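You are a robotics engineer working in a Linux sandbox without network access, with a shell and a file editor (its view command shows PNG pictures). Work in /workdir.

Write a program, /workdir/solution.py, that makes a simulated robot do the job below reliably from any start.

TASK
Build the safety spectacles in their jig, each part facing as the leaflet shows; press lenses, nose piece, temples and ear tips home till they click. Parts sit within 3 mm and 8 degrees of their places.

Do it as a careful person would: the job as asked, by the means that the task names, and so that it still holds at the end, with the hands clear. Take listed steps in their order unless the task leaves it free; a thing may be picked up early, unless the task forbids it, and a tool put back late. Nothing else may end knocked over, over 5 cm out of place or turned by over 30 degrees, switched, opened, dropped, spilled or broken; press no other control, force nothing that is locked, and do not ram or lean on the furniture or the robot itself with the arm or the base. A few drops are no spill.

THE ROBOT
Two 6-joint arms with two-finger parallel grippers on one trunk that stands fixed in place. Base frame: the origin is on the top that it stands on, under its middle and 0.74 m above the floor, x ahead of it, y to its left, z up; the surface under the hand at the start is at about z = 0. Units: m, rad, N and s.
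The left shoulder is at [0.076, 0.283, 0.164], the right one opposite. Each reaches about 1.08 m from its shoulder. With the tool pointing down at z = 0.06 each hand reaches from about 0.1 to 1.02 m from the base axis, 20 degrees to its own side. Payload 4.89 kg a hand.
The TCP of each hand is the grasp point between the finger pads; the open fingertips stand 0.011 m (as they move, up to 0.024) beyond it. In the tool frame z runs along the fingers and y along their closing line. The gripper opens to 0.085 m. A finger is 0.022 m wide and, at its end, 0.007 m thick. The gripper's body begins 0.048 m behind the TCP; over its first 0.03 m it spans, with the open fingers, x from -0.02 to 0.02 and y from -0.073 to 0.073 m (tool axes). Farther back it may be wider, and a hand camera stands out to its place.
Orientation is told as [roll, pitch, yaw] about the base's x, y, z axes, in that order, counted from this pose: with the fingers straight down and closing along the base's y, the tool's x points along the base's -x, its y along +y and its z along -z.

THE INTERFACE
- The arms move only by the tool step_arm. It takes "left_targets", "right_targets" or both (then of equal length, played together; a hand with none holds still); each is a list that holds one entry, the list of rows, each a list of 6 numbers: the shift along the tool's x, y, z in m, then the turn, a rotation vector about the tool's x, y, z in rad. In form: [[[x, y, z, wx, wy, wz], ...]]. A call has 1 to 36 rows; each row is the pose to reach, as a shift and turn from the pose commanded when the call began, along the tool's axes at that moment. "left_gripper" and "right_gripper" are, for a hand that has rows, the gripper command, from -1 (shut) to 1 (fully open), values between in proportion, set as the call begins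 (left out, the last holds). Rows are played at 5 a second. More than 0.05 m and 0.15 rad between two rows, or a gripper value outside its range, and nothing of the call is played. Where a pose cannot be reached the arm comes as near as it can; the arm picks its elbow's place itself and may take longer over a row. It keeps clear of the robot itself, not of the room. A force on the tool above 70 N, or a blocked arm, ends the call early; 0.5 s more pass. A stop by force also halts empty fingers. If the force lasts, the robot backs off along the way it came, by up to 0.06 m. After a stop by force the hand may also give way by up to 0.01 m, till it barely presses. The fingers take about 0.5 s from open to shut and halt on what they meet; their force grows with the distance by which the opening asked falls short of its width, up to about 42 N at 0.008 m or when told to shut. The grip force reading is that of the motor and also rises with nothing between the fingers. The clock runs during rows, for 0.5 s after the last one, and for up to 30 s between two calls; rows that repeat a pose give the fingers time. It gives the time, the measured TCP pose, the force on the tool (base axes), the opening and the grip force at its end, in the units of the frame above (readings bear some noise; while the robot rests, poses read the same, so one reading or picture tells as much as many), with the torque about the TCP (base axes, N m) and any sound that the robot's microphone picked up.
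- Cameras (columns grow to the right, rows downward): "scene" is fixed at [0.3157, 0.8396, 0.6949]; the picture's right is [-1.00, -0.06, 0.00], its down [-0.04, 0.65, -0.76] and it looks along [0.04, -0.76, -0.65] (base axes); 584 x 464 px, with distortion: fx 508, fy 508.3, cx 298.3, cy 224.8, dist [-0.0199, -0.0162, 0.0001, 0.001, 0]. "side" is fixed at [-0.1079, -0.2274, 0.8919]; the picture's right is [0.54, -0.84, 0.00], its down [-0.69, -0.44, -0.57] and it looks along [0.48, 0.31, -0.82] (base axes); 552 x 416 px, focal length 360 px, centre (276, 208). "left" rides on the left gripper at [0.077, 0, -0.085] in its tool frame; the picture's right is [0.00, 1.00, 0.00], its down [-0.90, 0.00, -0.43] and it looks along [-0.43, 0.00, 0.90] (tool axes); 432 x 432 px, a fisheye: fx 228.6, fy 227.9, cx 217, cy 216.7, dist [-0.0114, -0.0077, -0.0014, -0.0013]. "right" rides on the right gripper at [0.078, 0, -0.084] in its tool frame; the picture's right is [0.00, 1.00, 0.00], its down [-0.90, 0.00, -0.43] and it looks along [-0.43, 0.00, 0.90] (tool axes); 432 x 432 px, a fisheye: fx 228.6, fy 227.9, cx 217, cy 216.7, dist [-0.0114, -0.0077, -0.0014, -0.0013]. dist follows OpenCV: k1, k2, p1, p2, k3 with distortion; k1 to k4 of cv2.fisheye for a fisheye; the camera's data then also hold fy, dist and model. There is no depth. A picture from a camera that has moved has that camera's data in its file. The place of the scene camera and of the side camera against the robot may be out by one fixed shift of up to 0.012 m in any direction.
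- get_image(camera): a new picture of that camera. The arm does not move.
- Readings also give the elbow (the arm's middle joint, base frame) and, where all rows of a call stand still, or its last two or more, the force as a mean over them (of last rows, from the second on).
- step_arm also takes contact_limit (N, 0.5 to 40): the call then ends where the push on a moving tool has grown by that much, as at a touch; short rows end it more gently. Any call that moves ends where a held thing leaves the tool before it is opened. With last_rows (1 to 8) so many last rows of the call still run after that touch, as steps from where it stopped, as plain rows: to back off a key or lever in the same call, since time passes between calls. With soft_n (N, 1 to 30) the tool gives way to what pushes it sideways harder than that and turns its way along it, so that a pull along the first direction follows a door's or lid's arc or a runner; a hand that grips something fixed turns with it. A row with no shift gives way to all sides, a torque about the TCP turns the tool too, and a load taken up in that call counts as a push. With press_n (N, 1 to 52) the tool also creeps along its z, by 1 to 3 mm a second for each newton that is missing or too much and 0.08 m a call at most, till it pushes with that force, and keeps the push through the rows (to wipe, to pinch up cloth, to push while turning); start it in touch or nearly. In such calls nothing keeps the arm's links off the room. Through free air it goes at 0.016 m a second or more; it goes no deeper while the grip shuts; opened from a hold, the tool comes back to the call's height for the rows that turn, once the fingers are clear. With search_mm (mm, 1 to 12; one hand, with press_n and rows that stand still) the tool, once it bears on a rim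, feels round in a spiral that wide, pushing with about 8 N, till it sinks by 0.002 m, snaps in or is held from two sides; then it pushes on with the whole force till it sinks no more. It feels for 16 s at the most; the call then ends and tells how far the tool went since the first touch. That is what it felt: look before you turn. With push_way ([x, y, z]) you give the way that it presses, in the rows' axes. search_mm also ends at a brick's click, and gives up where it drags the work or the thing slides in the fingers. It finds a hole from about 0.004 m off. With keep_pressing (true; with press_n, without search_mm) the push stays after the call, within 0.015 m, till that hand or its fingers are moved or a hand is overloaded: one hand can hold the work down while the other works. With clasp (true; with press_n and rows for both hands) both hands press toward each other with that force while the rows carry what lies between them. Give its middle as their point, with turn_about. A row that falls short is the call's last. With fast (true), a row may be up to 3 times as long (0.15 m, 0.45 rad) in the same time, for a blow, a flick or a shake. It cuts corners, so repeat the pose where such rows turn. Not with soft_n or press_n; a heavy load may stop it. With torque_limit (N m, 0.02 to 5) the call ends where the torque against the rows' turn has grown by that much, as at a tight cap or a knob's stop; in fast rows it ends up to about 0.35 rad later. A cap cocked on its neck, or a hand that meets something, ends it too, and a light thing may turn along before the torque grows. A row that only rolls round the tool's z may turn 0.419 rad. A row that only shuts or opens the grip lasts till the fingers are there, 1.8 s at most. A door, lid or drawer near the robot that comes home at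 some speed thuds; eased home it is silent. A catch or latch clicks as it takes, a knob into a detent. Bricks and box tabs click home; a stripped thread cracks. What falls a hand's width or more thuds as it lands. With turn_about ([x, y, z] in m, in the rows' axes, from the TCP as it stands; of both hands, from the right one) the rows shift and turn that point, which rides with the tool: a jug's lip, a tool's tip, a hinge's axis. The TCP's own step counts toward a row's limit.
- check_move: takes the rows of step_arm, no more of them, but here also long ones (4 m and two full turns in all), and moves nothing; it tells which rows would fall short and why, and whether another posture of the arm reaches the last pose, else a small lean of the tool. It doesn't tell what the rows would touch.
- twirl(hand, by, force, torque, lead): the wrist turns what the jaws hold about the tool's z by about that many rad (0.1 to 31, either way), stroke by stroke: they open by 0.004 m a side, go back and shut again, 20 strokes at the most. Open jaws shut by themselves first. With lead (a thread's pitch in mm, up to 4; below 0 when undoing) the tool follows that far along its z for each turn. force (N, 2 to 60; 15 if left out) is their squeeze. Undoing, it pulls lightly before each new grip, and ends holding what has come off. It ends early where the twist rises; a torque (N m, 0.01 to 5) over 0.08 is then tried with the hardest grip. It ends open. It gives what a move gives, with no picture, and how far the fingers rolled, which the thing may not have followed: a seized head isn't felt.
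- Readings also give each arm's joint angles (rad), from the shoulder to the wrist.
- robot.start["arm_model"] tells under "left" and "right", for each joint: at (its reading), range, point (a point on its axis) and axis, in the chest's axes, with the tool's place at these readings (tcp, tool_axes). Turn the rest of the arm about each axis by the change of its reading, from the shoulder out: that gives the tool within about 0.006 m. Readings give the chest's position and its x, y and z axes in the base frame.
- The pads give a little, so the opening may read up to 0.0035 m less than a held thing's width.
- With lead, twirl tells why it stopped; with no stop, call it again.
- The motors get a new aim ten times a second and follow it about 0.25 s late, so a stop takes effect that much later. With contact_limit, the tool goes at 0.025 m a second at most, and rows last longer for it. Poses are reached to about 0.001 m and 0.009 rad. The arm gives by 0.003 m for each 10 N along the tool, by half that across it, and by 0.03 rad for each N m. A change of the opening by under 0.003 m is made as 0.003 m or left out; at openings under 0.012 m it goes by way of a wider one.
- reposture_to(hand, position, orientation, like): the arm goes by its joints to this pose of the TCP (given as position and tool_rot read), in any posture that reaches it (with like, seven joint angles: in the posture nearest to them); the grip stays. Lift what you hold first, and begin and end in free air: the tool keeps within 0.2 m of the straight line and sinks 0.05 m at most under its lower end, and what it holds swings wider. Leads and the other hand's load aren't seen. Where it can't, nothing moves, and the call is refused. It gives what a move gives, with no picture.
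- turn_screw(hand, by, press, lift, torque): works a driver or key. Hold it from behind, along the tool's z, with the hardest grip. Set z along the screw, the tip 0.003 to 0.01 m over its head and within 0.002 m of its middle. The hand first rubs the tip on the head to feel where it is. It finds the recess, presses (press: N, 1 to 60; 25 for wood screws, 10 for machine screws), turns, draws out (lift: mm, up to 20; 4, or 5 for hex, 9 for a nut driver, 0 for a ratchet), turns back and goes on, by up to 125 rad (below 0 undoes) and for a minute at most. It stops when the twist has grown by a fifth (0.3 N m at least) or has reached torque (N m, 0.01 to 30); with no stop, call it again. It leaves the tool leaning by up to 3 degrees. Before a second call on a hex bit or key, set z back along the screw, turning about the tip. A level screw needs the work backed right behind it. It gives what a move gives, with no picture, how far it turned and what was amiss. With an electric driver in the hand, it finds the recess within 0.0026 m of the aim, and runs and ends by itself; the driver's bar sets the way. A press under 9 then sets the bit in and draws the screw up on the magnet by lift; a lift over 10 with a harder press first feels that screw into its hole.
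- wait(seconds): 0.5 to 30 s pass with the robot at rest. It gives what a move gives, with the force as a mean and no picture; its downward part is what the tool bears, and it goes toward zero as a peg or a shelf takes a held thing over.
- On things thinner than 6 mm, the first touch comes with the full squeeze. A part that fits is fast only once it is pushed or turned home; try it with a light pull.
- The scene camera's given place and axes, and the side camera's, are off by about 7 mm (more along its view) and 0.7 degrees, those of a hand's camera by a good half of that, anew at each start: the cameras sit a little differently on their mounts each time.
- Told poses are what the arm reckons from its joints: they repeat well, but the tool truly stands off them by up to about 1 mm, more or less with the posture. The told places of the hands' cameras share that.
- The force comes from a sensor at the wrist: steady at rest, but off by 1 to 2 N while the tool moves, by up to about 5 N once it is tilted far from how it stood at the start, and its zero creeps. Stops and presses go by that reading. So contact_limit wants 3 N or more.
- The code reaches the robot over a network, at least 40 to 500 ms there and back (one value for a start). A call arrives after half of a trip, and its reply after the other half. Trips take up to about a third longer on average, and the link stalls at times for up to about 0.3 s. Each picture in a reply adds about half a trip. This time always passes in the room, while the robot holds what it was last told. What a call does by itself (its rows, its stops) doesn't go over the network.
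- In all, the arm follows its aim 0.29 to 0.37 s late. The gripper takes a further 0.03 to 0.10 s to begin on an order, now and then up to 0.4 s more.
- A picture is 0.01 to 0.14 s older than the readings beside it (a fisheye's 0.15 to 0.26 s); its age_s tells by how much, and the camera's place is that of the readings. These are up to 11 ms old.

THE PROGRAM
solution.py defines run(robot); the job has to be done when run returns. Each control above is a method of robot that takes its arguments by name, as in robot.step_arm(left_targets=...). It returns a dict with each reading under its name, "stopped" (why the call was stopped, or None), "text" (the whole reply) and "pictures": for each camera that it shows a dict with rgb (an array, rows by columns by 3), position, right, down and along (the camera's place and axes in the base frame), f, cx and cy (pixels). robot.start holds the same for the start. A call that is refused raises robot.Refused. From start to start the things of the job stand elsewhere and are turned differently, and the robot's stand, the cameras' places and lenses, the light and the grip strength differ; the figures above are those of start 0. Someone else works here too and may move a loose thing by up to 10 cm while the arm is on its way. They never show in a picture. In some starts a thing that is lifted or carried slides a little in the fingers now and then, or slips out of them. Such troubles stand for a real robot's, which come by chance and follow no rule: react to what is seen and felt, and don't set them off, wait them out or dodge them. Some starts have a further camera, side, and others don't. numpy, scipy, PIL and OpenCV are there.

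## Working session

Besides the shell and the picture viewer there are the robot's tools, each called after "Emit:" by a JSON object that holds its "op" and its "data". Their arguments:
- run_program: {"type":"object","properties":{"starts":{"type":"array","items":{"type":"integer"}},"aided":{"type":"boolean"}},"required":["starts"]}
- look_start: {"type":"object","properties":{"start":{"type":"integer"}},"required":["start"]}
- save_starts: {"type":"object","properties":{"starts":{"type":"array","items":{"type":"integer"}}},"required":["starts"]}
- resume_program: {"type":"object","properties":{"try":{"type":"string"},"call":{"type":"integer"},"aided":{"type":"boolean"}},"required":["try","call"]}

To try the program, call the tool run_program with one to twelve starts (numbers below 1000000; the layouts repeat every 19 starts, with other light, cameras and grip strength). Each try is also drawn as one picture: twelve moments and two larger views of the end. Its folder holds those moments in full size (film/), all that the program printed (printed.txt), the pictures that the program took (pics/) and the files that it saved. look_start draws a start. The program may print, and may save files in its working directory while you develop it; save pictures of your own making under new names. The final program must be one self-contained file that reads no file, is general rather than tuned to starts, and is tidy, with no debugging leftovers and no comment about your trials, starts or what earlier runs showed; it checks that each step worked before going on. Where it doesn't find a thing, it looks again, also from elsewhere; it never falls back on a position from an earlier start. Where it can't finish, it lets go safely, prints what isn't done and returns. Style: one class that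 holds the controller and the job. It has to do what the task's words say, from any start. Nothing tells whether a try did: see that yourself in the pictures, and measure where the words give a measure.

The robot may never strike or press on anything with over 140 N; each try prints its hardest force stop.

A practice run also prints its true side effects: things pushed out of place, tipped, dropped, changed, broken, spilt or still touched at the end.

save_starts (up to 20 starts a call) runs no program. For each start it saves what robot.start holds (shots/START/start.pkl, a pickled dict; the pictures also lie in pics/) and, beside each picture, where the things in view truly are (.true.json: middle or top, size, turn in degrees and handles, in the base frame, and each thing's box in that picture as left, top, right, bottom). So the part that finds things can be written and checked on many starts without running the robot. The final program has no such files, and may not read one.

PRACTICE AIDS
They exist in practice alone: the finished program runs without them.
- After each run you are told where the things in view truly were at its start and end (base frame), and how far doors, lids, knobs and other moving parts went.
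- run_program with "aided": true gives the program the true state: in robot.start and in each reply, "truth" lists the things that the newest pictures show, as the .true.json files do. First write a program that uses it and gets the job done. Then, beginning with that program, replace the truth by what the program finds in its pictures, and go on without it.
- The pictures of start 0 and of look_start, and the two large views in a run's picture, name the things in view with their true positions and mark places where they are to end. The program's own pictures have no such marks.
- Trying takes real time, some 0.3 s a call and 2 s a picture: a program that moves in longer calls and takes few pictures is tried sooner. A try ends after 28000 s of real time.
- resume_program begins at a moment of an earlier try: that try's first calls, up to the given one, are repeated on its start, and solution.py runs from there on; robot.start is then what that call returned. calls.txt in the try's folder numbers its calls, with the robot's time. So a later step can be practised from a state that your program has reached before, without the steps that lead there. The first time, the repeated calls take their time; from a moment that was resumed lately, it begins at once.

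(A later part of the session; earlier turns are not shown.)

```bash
        kind, height = part.kind, RIM[part.kind] + 0.03
        spaces = [self.space(hand, part, other_at=PARKED[OTHER[hand]]) for hand in hands]
        pack, goal = spaces[0].pack, shift(z=CATCH[kind] * (kind == "lens")) @ goal
        builders = roomy(kind, goal, [grip for grip in grips(kind) if grip.builds], pack)
        direct = self.choose_grip(part, part.pose, goal, height, spaces, roomy(kind, part.pose, builders, pack))
        if direct:
            return direct
        takers = roomy(kind, part.pose, grips(kind), pack)
        for rest in RESTS[kind][kind not in STANDING:]:
            halfway = kind in STANDING and part.pose[2, 2] < -0.5 < rest[2, 2] < 0.5
            for T in self.table_poses(part, goal, rest):
                now, later = roomy(kind, T, takers, pack), roomy(kind, T, builders, pack)
                if not now or not (later or halfway):
                    break
                first = self.choose_grip(part, part.pose, T, 0.03, spaces, now)
                if first and (halfway or self.choose_grip(part, T, goal, height, spaces, later)):
                    first.building = False
                    return first
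        return None

    def confirm(self, plan):
        """Whether the hand has a way, which the robot permits, to both ends of a plan."""
        self.set_fingers(plan.hand, plan.opening)
        space = self.space(plan.hand, plan.part)
        for T, opening in ((plan.part.pose @ plan.tool, plan.opening), (plan.end @ plan.tool, plan.width + SPARE)):
            if self.route(space, T, hand_balls(opening)) is None:
                self.refused.append((plan.hand, T))
                return False
        return True

    # ------------------------------------------------------------ handling

    def pick(self, plan, views):
        """Grips a part, after a last look from just above it."""
        hand, part = plan.hand, plan.part
        height = APPROACH[part.kind]
        self.travel(hand, shift(z=height) @ part.pose @ plan.tool)
        view, before = self.look(hand), part.pose
        there = fit(SHAPES[part.kind], COLOURS[part.kind], before, [view], freedom(before, (1.5, 1.5, 0.5, 1, 1, 2)),
                    self.screens(part), (4, 2))
        self.note("there", there, part)
        if there.count > 20 and there.support < (0.15 if part.kind == "side shield" else 0.35):
            self.forget(part)
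            raise RuntimeError(f"the {part.kind} has moved")
        self.refine(part, views + [view])
        target = part.pose @ plan.tool
        self.descend(hand, target, height - 0.005)
        if self.feel(hand, shift(z=0.002) @ target, 0.004) or self.feel(hand, target, 0.001):
            if self.height_over(hand, target) > 0.002:
                self.rise(hand, height)
                raise RuntimeError(f"the fingers met something by the {part.kind}")
        self.set_fingers(hand, 0.0)
        width = self.reading[hand + "_width"]
        self.note("grip", width=width, height=self.height_over(hand, target))
        if abs(width - plan.width) > min(0.003, 0.5 * plan.width):
            self.set_fingers(hand, plan.opening)
            self.rise(hand, height)
            raise RuntimeError(f"the grip on the {part.kind} missed")
        plan.tool, plan.origin = centred(part.kind, inverse(part.pose) @ self.tool(hand), plan.width), part.pose
        self.held = plan

    def let_go(self, height):
        """Opens the fingers a little and leaves straight up."""
        plan, self.held = self.held, None
        plan.part.pose = self.tool(plan.hand) @ inverse(plan.tool)
        self.set_fingers(plan.hand, plan.width + SPARE)
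        self.rise(plan.hand, height)

    def set_down(self, T):
        """Lowers the held part onto the place T and lets go of it."""
        plan = self.held
        hand, target = plan.hand, T @ plan.tool
        self.travel(hand, shift(z=0.03) @ target)
        if not self.feel(hand, shift(z=0.005) @ target, 0.005):
            self.feel(hand, shift(z=-0.004) @ target, 0.001)
        self.let_go(APPROACH[plan.part.kind])

    def seat_pose(self, kind, seat):
        """Where a part belongs: shields and tips follow the temple that they go on."""
        if kind in ("side shield", "ear tip"):
            temple = min(self.all_of("temple", built=True), key=lambda one: norm((one.seat - seat)[:2, 3]))
            return temple.pose @ inverse(temple.nominal) @ seat
        return self.frame.pose @ seat

    def fit_held(self, views, spread, starts=((0, 0, 0),)):
        """Fits the held part to views, letting it slide and swivel between the pads."""
        plan = self.held
        pads = self.tool(plan.hand) @ shift(z=finger_reach(plan.width) - 0.004)
        results = []
        for x, z, angle in starts:
            T = pads @ shift(x * MM, 0, z * MM) @ turn("y", angle) @ inverse(pads) @ plan.part.pose
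            ways = freedom(T, (spread[0], 0.5, spread[0], 0.2, spread[1], 0.2), pads)
            results.append(fit(SHAPES[plan.part.kind], COLOURS[plan.part.kind], T, views, ways,
                               self.screens(plan.part), (6, 4, 2, 2)))
        return max(results, key=lambda found: (2 * found.support - 1) * found.count)

    def watch(self):
        """Views of the held part from the other hand, lined up by the frame that both see."""
        plan = self.held
        other = OTHER[plan.hand]
        views = self.look_round(other, plan.part, 2, (), self.tool(plan.hand)[:3, 1], 0.16, (45, 62, 78))
        for view in views:
            view.camera = self.frame.pose @ inverse(self.fit_frame([view])) @ view.camera
        self.park(other)
        return views

    def line_up(self, seat, doubtful):
        """Brings the held part over its seat and measures both; gives the tool's goal."""
        plan = self.held
        hand, part = plan.hand, plan.part
        self.travel(hand, shift(z=RIM[part.kind] + 0.028) @ self.seat_pose(part.kind, seat) @ plan.tool)
        part.pose = self.tool(hand) @ inverse(plan.tool)
        view = self.look(hand)
        self.place_frame(self.fit_frame([view]))
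        found = self.fit_held([view], (0.5, 0.4))
        self.note("held", found, part)
        if doubtful or found.count > 20 and (found.support < 0.4 or gap(found.pose, part.pose)[0] > 0.0015):
            found = self.fit_held([view] + self.watch(), (3, 5), itertools.product((0, -4, 4), (0, 4), (0, -7, 7)))
            self.note("watched", found, part)
        if found.support > 0.4:
            plan.tool = inverse(found.pose) @ self.tool(hand)
        return self.seat_pose(part.kind, seat) @ plan.tool

    def height_over(self, hand, goal):
        return self.tool(hand)[2, 3] - goal[2, 3]

    def press(self, hand, travel):
        """Pushes down harder and harder till a click is heard, then takes the push off again."""
        start, touch, idle = self.aims[hand], self.tool(hand), self.reading[hand + "_contact_force"][2]
        depth = travel + 0.005
        while not self.snapped and depth < travel + 0.03:
            deeper = shift(z=-depth) @ start
            if not self.play(hand, straight(self.aims[hand], deeper, 0.002) + [deeper]):
                break
            push = self.reading[hand + "_contact_force"][2] - idle
            if push > 50:
                break
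            depth += min(0.003, (55 - push) * 0.0003)
        self.note("press", push=self.reading[hand + "_contact_force"][2] - idle, sunk=self.height_over(hand, touch))
        self.play(hand, straight(self.aims[hand], shift(z=self.height_over(hand, touch)) @ start, 0.004))

    def press_on_top(self, hand, part):
        """Presses a part that lies in its seat with the shut fingers."""
        self.set_fingers(hand, 0.0)
        tool = self.aims[hand]
        top = apply(part.pose, (0, 0, skin(part.kind)[:, 2].max()))
        target = pose(top - finger_reach(0.0) * tool[:3, 2], tool[:3, :3])
        self.line(hand, shift(z=0.012) @ target, 0.008)
        self.feel(hand, shift(z=-0.004) @ target, 0.001)
        self.press(hand, CATCH[part.kind])
        self.rise(hand, 0.04)

    def enter(self, seat):
        """Lowers the held part into the mouth of its seat and gives the tool's goal."""
        hand, kind = self.held.hand, self.held.part.kind
        inside = RIM[kind] - 0.01 if kind == "side shield" else (RIM[kind] + CATCH[kind]) / 2 + 0.0005
        for attempt, (dx, dy) in enumerate(((0, 0), (0, 0), (0, 1.3), (0, -1.3), (1.3, 0), (-1.3, 0))):
            goal = self.line_up(seat, attempt in (1, 4))
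            aside = self.frame.pose[:3, :3] @ (dx, dy + 2.6 * (kind == "side shield"), 0) * MM
            mouth = shift(*aside) @ goal
            self.descend(hand, mouth, RIM[kind] + 0.015)
            touched = (self.feel(hand, shift(z=RIM[kind] + 0.004) @ mouth, 0.004)
                       or self.feel(hand, shift(z=RIM[kind] - 0.012) @ mouth, 0.001))
            self.note("touch" if touched else "no touch", height=self.height_over(hand, goal))
            if attempt and kind in ("nose piece", "temple") and inside < self.height_over(hand, goal) < 0.01:
                self.play(hand, [self.aims[hand]] * 3, press_n=12, search_mm=4,
                          push_way=(-self.aims[hand][2, :3]).tolist())
                self.aims[hand] = self.tool(hand)
                self.note("search", height=self.height_over(hand, goal))
            if self.snapped or self.height_over(hand, goal) < inside and (touched or kind == "side shield"):
                return goal
            self.rise(hand, 0.02, 0.003)
        raise RuntimeError(f"the {kind} does not go in")

    def slide_on(self, goal):
        """Guides a threaded shield down its tapering temple."""
        hand = self.held.hand
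        if not any(self.feel(hand, shift(z=height) @ goal, 0.005, 10) for height in (0.075, 0.005)
                   if self.height_over(hand, goal) > height):
            self.feel(hand, shift(z=-0.002) @ goal, 0.001, 6)
        self.note("slid", height=self.height_over(hand, goal))

    def drive_home(self, seat, goal):
        """Takes the held part, which is in the mouth of its seat, all the way and checks that it sits there."""
        hand, part = self.held.hand, self.held.part
        if part.kind == "side shield":
            self.slide_on(goal)
        elif part.kind != "lens":
            self.press(hand, CATCH[part.kind])
        self.let_go({"lens": 0.015, "temple": 0.065}.get(part.kind, 0.045))
        part.pose = self.seat_pose(part.kind, seat)
        if part.kind in ("lens", "nose piece") and not self.snapped:
            self.press_on_top(hand, part)
        if part.kind == "side shield":
            self.examine(hand, part)
            self.note("shield", SimpleNamespace(pose=part.pose, support=part.score, count=0),
                      SimpleNamespace(kind=part.kind, pose=self.seat_pose(part.kind, seat)))
            if not self.in_mouth(part, seat, 0.003):
                raise RuntimeError("the side shield is not down on its temple")
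        elif not self.snapped:
            raise RuntimeError(f"the {part.kind} did not click")
        self.count_in(hand, part, seat)

    def in_mouth(self, part, seat, height):
        """Whether a part lies in line with its seat and at most a height over it."""
        off = inverse(self.seat_pose(part.kind, seat)) @ part.pose
        return norm(off[:2, 3]) < 0.004 and off[2, 3] < height and gap(off, np.eye(4))[1] < 15

    def count_in(self, hand, part, seat):
        """Takes a part as built in. A temple is measured, for the parts that go on it."""
        part.pose = self.seat_pose(part.kind, seat)
        part.nominal, part.seat = seat, inverse(self.frame.pose) @ part.pose
        if part.kind == "temple":
            views = self.look_round(hand, part, 2, (), part.pose[:3, 0], 0.17)
            self.place_frame(self.fit_frame(views))
            found = fit(SHAPES["temple"], "striped", part.pose, views,
                        freedom(part.pose, (0.2, 0.2, 0.3, 0.5, 0.5, 0.5)), self.screens(part), (5, 3, 2))
            self.note("temple", found, part)
            part.pose, part.seat = found.pose, inverse(self.frame.pose) @ found.pose

    def note(self, *what, **more):
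        pass

    # ------------------------------------------------------------ the job

    def choose_part(self, kind, seat):
        """The loose part for a seat: the one that leaves the shorter way for its twin."""
        seats = [self.frame.pose @ other for step, other in STEPS[len(self.all_of(*HOLDS, built=True)):]
                 if step == kind]
        loose = self.all_of(kind, built=False)
        if not loose:
            raise RuntimeError(f"no {kind} is to be seen")
        return min(loose, key=lambda part: norm((part.pose - seats[0])[:3, 3]) - norm((part.pose - seats[-1])[:3, 3])
                   + (part.score < 0.6) - self.in_mouth(part, seat, RIM[kind]))

    def do_step(self, kind, seat):
        """Builds one part in, by way of other places on the table if it lies awkwardly."""
        self.snapped, self.refused = False, []
        part, looker, views = self.choose_part(kind, seat), None, []
        for _ in range(16):
            goal = self.seat_pose(kind, seat)
            hands = sorted(HANDS, key=lambda hand: norm(self.arms[hand].base - (part.pose + goal)[:3, 3] / 2)
                           - (hand == looker))
            plan = self.plan(part, goal, hands)
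            hand = plan.hand if plan else hands[0]
            if hand != looker:
                self.park(OTHER[hand])
                looker, views = hand, self.examine(hand, part)
            elif plan is None:
                break
            elif self.confirm(plan):
                self.note("plan", plan, part)
                waiting = plan.building and self.in_mouth(part, seat, RIM[kind] - 0.003)
                self.pick(plan, views)
                if waiting:
                    return self.drive_home(seat, goal @ plan.tool)
                self.rise(hand, 0.035, 0.006)
                if plan.building:
                    seat = seat if gap(plan.end, goal)[1] < 90 else seat @ turn("z", 180)
                    return self.drive_home(seat, self.enter(seat))
                self.set_down(plan.end)
                looker = None
        raise RuntimeError(f"no grip takes the {kind} to its seat")

    def clear_away(self):
        """Puts a held part back, or down where it is, and takes both hands out of the way."""
        if self.held:
            try:
                self.set_down(self.held.origin)
            except RuntimeError:
                if self.held:
                    self.feel(self.held.hand, shift(z=-0.3) @ self.aims[self.held.hand], 0.004)
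                    self.let_go(0.05)
        for hand in sorted(HANDS, key=lambda hand: self.aims[hand][2, 3]):
            if gap(self.aims[hand], PARKED[hand])[0] > 0.02 and not self.travel(hand, PARKED[hand], required=False):
                self.feel(hand, shift(z=0.1) @ self.aims[hand], 0.005, 10)
                self.park(hand)

    def build(self):
        troubles, known, stale = 0, False, False
        while troubles < 14 and (steps := STEPS[len(self.all_of(*HOLDS, built=True)):]):
            try:
                if not known:
                    self.get_bearings()
                elif stale:
                    self.clear_away()
                    self.take_stock(self.overview())
                known, stale = True, False
                self.do_step(*steps[0])
            except (RuntimeError, self.robot.Refused) as trouble:
                self.note("trouble", trouble)
                print(f"{steps[0][0]}: {trouble}")
                troubles, stale = troubles + 1, True
        self.clear_away()
        left = [kind for kind, _ in STEPS[len(self.all_of(*HOLDS, built=True)):]]
        print("not done: " + ", ".join(left) if left else "the spectacles are built")


def run(robot):
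    SpectacleBuilder(robot).build()
E
python - <<'E'
p='/workdir/src/20_arm.py'; s=open(p).read()
s=s.replace('''def hand_balls(opening):''','''def finger_blocks(opening):
    """The two fingers' ends as blocks, a little wider than they are."""
    half, tip = opening / 2 / MM + 0.3, finger_reach(opening) / MM
    return [block(-12, 12, side * half, side * (half + thick), tip - 45, tip - short)
            for side in (-1, 1) for thick, short in ((7.5, -0.7), (14, 5))]


def hand_balls(opening):''')
s=s.replace('''TRUNK = POLE + ''','''POLE_PACK = packed(POLE)
TRUNK = POLE + ''')
s=s.replace('''def grips(kind):''','''@functools.cache
def grips(kind):''')
s+='''

def centred(kind, tool, width):
    """A tool's pose in a part's axes, once the closing pads have squared the part up between them."""
    T = inverse(tool)
    axis = T[:3, np.abs(T[1, :3]).argmax()]
    square = twist(np.concatenate([np.zeros(3), np.cross(axis * np.sign(axis[1]), (0, 1, 0))]))
    pad = shift(z=finger_reach(width) - 0.004)
    T = pad @ square @ inverse(pad) @ T
    x, y, z = apply(T, skin(kind)).T
    held = y[(np.abs(x) < 0.011) & (z < finger_reach(width))]
    return inverse(shift(y=-(held.min() + held.max()) / 2 if len(held) else 0.0) @ T)
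'''
open(p,'w').write(s)
p='/workdir/src/15_shapes.py'; s=open(p).read()
s=s.replace('''TABLE = (''','''JIG_HEIGHT = 0.026
TABLE = (''')
s=s.replace('''STANDING = (''','''TALLEST = {"lens": 0.08, "nose piece": 0.08, "temple": 0.16, "side shield": 0.19, "ear tip": 0.2}
STANDING = (''')
open(p,'w').write(s)
p='/workdir/src/30_vision.py'; s=open(p).read()
s=s.replace('''    score, T = match_flat(views, "blue", 0.03, [(-80, 80, -30, 30, -0.3)] + rims, range(-180, 180, 6))
    return score, T @ shift(z=0.026)
''','''    return in_jig(match_flat(views, "blue", 0.03, [(-80, 80, -30, 30, -0.3)] + rims, range(-180, 180, 6))[1])
''')
s=s.replace('''def find_frame(''','''def in_jig(T):
    """The frame's pose T, laid level at the jig's height."""
    return shift(T[0, 3], T[1, 3], JIG_HEIGHT) @ turn("z", heading(T))


def find_frame(''')
s=s.replace('''    score, T = match_flat(views, "solid", 0.0, [(-240, 240, -18, 30, -1), (-210, 210, 0, 30, 1)],
                          range(-130, -49, 3))
    return score, T @ turn("x", -27)
''','''    edge = [(-240, 240, -18, 30, -1), (-210, 210, 0, 30, 1)]
    return match_flat(views, "solid", 0.0, edge, range(-130, -49, 3))[1] @ turn("x", -27)
''')
open(p,'w').write(s)
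E
cat > dev/wrap.py <<'E'


# ======== development wrapper: logging only
import pickle, time, traceback
_NM={'safety lens':'lens','safety frame temple':'temple','safety frame front':'frame','temple holder':'holder'}
_F=open('notes.txt','w')
def _say(*a): print(*a,file=_F,flush=True)
class _Spy:
    rel=None; seen={}
    def __init__(s,robot): s.r=robot; s.start=robot.start; s.log=[]; s.truth=[]; s.n=0; s.b=None; s.Refused=robot.Refused; s.t=0; s.events=[]
    def __getattr__(s,name):
        def call(**kw):
            if name=='step_arm': kw=_meddle(s,kw)
            r=getattr(s.r,name)(**kw); s.n+=1; s.t=r.get('time',s.t)
            e=dict(n=s.n,call=name,kw=kw,read={k:v for k,v in r.items() if k not in('pictures','arm_model')})
            if name=='get_image':
                p=dict(r['pictures'][kw['camera']]); p['rgb']=cv2.imencode('.jpg',p['rgb'],[cv2.IMWRITE_JPEG_QUALITY,98,cv2.IMWRITE_JPEG_SAMPLING_FACTOR,cv2.IMWRITE_JPEG_SAMPLING_FACTOR_444])[1]; e['pic']=p; s.truth=r.get('truth') or []
                b=s.b; e['things']=[dict(vars(t)) for t in b.things]; e['mounts']=dict(b.mounts); e['clutter']=b.clutter; e['where']=[f.name for f in traceback.extract_stack()][-6:-1]
                e['held']=b.held and dict(kind=b.held.part.kind,tool=b.held.tool,hand=b.held.hand,width=b.held.width,index=[t is b.held.part for t in b.things].index(True))
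            elif name=='check_move':
                if 'every row' not in r['text']: _say('   ?',s.n,r['text'][:170])
            else:
                ex=[l[:140] for l in r['text'].split('\n') if not l.startswith(('left_','right_','chest','time','left joints','right joints')) and 'changed by as much' not in l and l!='heard: snap']
                if ex: _say('   !',s.n,ex)
                s.watch(r)
            s.log.append(e); return r
        return call
    def watch(s,r):
        b=s.b; tr=[x for x in r.get('truth') or [] if 'centre' in x]; mine=None
        if b.held:
            h=b.held.hand; T=pose(r[h+'_position'],Rotation.from_euler('xyz',r[h+'_tool_rot']).as_matrix())@DOWN
            P=T@inverse(b.held.tool); m=centre(b.held.part.kind,P)
            c=[x for x in tr if _NM.get(x['name'],x['name'])==b.held.part.kind]
            if c:
                mine=min(c,key=lambda x:norm(x['centre']-m)); rel=apply(inverse(T),mine['centre'])*1000
                if s.rel is not None and norm(rel-s.rel)>2: _say('   SLID',s.n,b.held.part.kind,np.round(rel-s.rel,1).tolist(),'y%d t%d'%((heading(P)-mine['yaw']+180)%360-180,tilt(P)-mine['tilt']),'w %.1f'%(r[h+'_width']*1000)); s.rel=rel; s.events.append('slid%d'%s.n)
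                if s.rel is None: s.rel=rel
        else: s.rel=None
        now={}
        for x in tr: now.setdefault(x['name'],[]).append(x['centre'])
        for k,v in now.items():
            old=s.seen.get(k)
            if old and len(old)==len(v) and not(b.held and _NM.get(k,k)==b.held.part.kind):
                for c in v:
                    d=min(norm(np.subtract(c,o)) for o in old)
                    if d>0.0035: _say('   MOVED',s.n,k,'by %d to'%(d*1000),np.round(np.array(c)*1000).astype(int).tolist()); s.events.append('moved%d'%s.n)
        s.seen=now
def _meddle(spy,kw): return kw
def _err(spy,t):
    c=[x for x in spy.truth if _NM.get(x['name'],x['name'])==t.kind]
    if not c or t.kind not in HOLDS: return ''
    m=centre(t.kind,t.pose)-t.pose[:3,2]*(.003 if t.kind=='temple' else 0); x=min(c,key=lambda x:norm(x['centre']-m))
    return 'err %s y%d t%d'%(np.round((m-x['centre'])*1000,1).tolist(),round((heading(t.pose)-x['yaw']+180)%360-180),round(tilt(t.pose)-x['tilt']))
def _note(self,tag,a=None,part=None,**more):
    spy=self.robot; o=' '.join('%s %.1f'%(k,v if k=='push' else v*1000) for k,v in more.items())
    if tag=='plan': o='%s %s lean %d/%d w %.1f open %.0f cost %.1f score %.2f %s %s'%(part.kind,a.hand,180-tilt(part.pose@a.tool),180-tilt(a.end@a.tool),a.width*1000,a.opening*1000,a.cost,part.score,'' if a.building else 'VIA TABLE',_err(spy,part))
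    elif tag=='trouble': o='#### '+str(a)
    elif a is not None: o='sup %.2f n %d moved %s %s'%(a.support,a.count,np.round(between(part.pose,a.pose)*1000,1).tolist(),_err(spy,SimpleNamespace(kind=part.kind,pose=a.pose)))
    _say(' ' if tag!='plan' else '',spy.n,tag,o,'snap' if tag=='press' and self.snapped else '')
SpectacleBuilder.note=_note
_stock=SpectacleBuilder.take_stock
def _take(self,views):
    _stock(self,views); spy=self.robot; keep=spy.truth; spy.truth=[x for e in [e for e in spy.log if 'pic' in e][-8:] for x in e['read'].get('truth') or []][::-1]
    _say(spy.n,'stock',' | '.join('%s %.2f %s'%(t.kind[:4],t.score,_err(spy,t)[4:] or np.round(t.pose[:2,3]*1000).tolist()) for t in self.things if t.seat is None and t.kind in HOLDS),'clutter',len(self.clutter)); spy.truth=keep
SpectacleBuilder.take_stock=_take
def run(robot):
    spy=_Spy(robot); t0=time.time(); c0=time.process_time()
    try:
        spy.b=SpectacleBuilder(spy); spy.b.build()
    except Exception: print(traceback.format_exc()[-700:])
    pickle.dump(spy.log,open('log.pkl','wb'))
    print('END built %d calls %d sim %d real %d cpu %d'%(sum(t.seat is not None for t in spy.b.things),spy.n,spy.t,time.time()-t0,time.process_time()-c0),' '.join(spy.events[:12]))
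E
python - <<'E'
p='/workdir/dev/lib.py'; s=open(p).read()
s=s.replace("""    for h in HANDS: b.openings[h]=min""","""    b.jig=([t for t in b.things if t.kind=='jig']+[None])[0]; b.robot.check_move=lambda **k:{'text':''}
    if e.get('held') and 'index' in e['held']: b.held=SimpleNamespace(**e['held'],part=b.things[e['held']['index']])
    for h in HANDS: b.openings[h]=min""")
s=s.replace("""b+=[link_balls(posture(ARMS[h],T).links),carry(T,hand_balls(e['read'][h+'_width']))]
    return np.concatenate(b)""","""hb=carry(T,hand_balls(e['read'][h+'_width'])); b+=[link_balls(posture(ARMS[h],T).links),hb[hb[:,3]>.005] if e.get('held') and e['held']['hand']==h else hb]
    return np.concatenate(b)""")
open(p,'w').write(s)
E
cd /workdir/dev; cat > p1.py <<'E'
from lib import *
L=rlog(sys.argv[1]); P=[x for x in L if 'pic' in x]; b=builder(P[16]); b.place_frame(in_jig(b.frame.pose))
views=[logview(x,b) for x in P[:16]]
t0=time.time(); b.take_stock(views); print('stock',time.time()-t0)
for t in b.things: print(t.kind,P3(t.pose),round(t.score,2))
for kind,seat in STEPS:
    part=b.choose_part(kind,seat); goal=b.seat_pose(kind,seat); t0=time.time()
    p=b.plan(part,goal,HANDS)
    print(kind,p and (p.hand,p.building,round(180-tilt(part.pose@p.tool)),round(180-tilt(p.end@p.tool)),float(p.width),round(float(p.opening),4),round(float(p.cost),2),np.round(p.tool[:3,3]*1000,1)),round(time.time()-t0,1))
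    part.pose=goal; part.nominal=seat; part.seat=seat
E
python p1.py 019_start3
```

```text
stock 21.27725625038147
frame ([299.5, -1.3, 26.0], np.float64(-90.0), np.float64(0.0)) 1.0
jig ([299.5, -1.3, 0.0], np.float64(-90.0), np.float64(0.0)) 1.0
leaflet ([523.0, 71.0, 0.0], np.float64(-94.0), np.float64(27.0)) 1.0
lens rest ([207.4, 194.2, 0.0], np.float64(-74.0), np.float64(0.0)) 1.0
holder ([383.0, -221.2, 0.0], np.float64(-88.1), np.float64(0.0)) 1.0
lens ([224.2, 246.4, 21.1], np.float64(104.4), np.float64(4.2)) 0.77
lens ([249.5, 160.1, 21.0], np.float64(105.3), np.float64(4.8)) 0.73
ear tip ([350.7, -279.4, 13.2], np.float64(-94.3), np.float64(2.5)) 0.76
ear tip ([423.9, -276.7, 13.7], np.float64(-96.6), np.float64(3.9)) 0.75
nose piece ([187.9, 32.1, 6.2], np.float64(81.6), np.float64(13.5)) 0.73
temple ([346.1, -160.3, 12.0], np.float64(-88.0), np.float64(0.3)) 0.58
temple ([421.2, -158.4, 11.9], np.float64(91.9), np.float64(0.9)) 0.53
side shield ([239.0, -354.8, 0.4], np.float64(-122.2), np.float64(0.6)) 0.85
side shield ([398.6, -32.3, -1.2], np.float64(-13.1), np.float64(3.7)) 0.61
lens ('left', False, 15, 15, 0.0337, 0.0477, -0.97, array([-2.3,  0.1, 25.8])) 0.9
lens ('left', True, 5, 0, 0.0337, 0.0477, -0.87, array([ 0. ,  0.1, 27.2])) 0.3
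nose piece ('left', True, 13, 0, 0.0124, 0.0264, -1.1, array([ 0. ,  2.5, 28.8])) 0.2
temple ('left', True, 1, 0, 0.0039, 0.0179, -1.2, array([ 0. ,  2.5, 94.3])) 0.6
temple ('left', True, 0, 0, 0.0039, 0.0179, -1.4, array([ 0. ,  2.5, 94.3])) 0.4
side shield ('left', True, 14, 15, 0.0023, 0.0163, -0.55, array([ -0. , -25. ,  31.5])) 2.2
side shield ('right', True, 30, 30, 0.0091, 0.0231, -0.11, array([ 0. , 12.3, 29.3])) 0.9
ear tip ('left', True, 4, 0, 0.009, 0.023, -1.38, array([ 0. ,  0. , 31.3])) 0.6
ear tip ('left', True, 3, 0, 0.009, 0.023, -1.39, array([ 0. ,  0. , 31.3])) 0.4
```

```bash
cd /workdir; ls; wc -l src/*.py dev/wrap.py; cat dev/build.sh
```

```text
dev
pics
runs
shots
solution.py
src
start0
v
   15 src/00_head.py
   61 src/10_geometry.py
   99 src/15_shapes.py
  229 src/20_arm.py
  471 src/30_vision.py
  723 src/40_robot.py
   72 dev/wrap.py
 1670 total
#!/bin/bash
cd /workdir; cat src/*.py > solution.py; [ "$1" = final ] || cat dev/wrap.py >> solution.py; python -c "import ast;ast.parse(open('solution.py').read())"; wc -l solution.py
```

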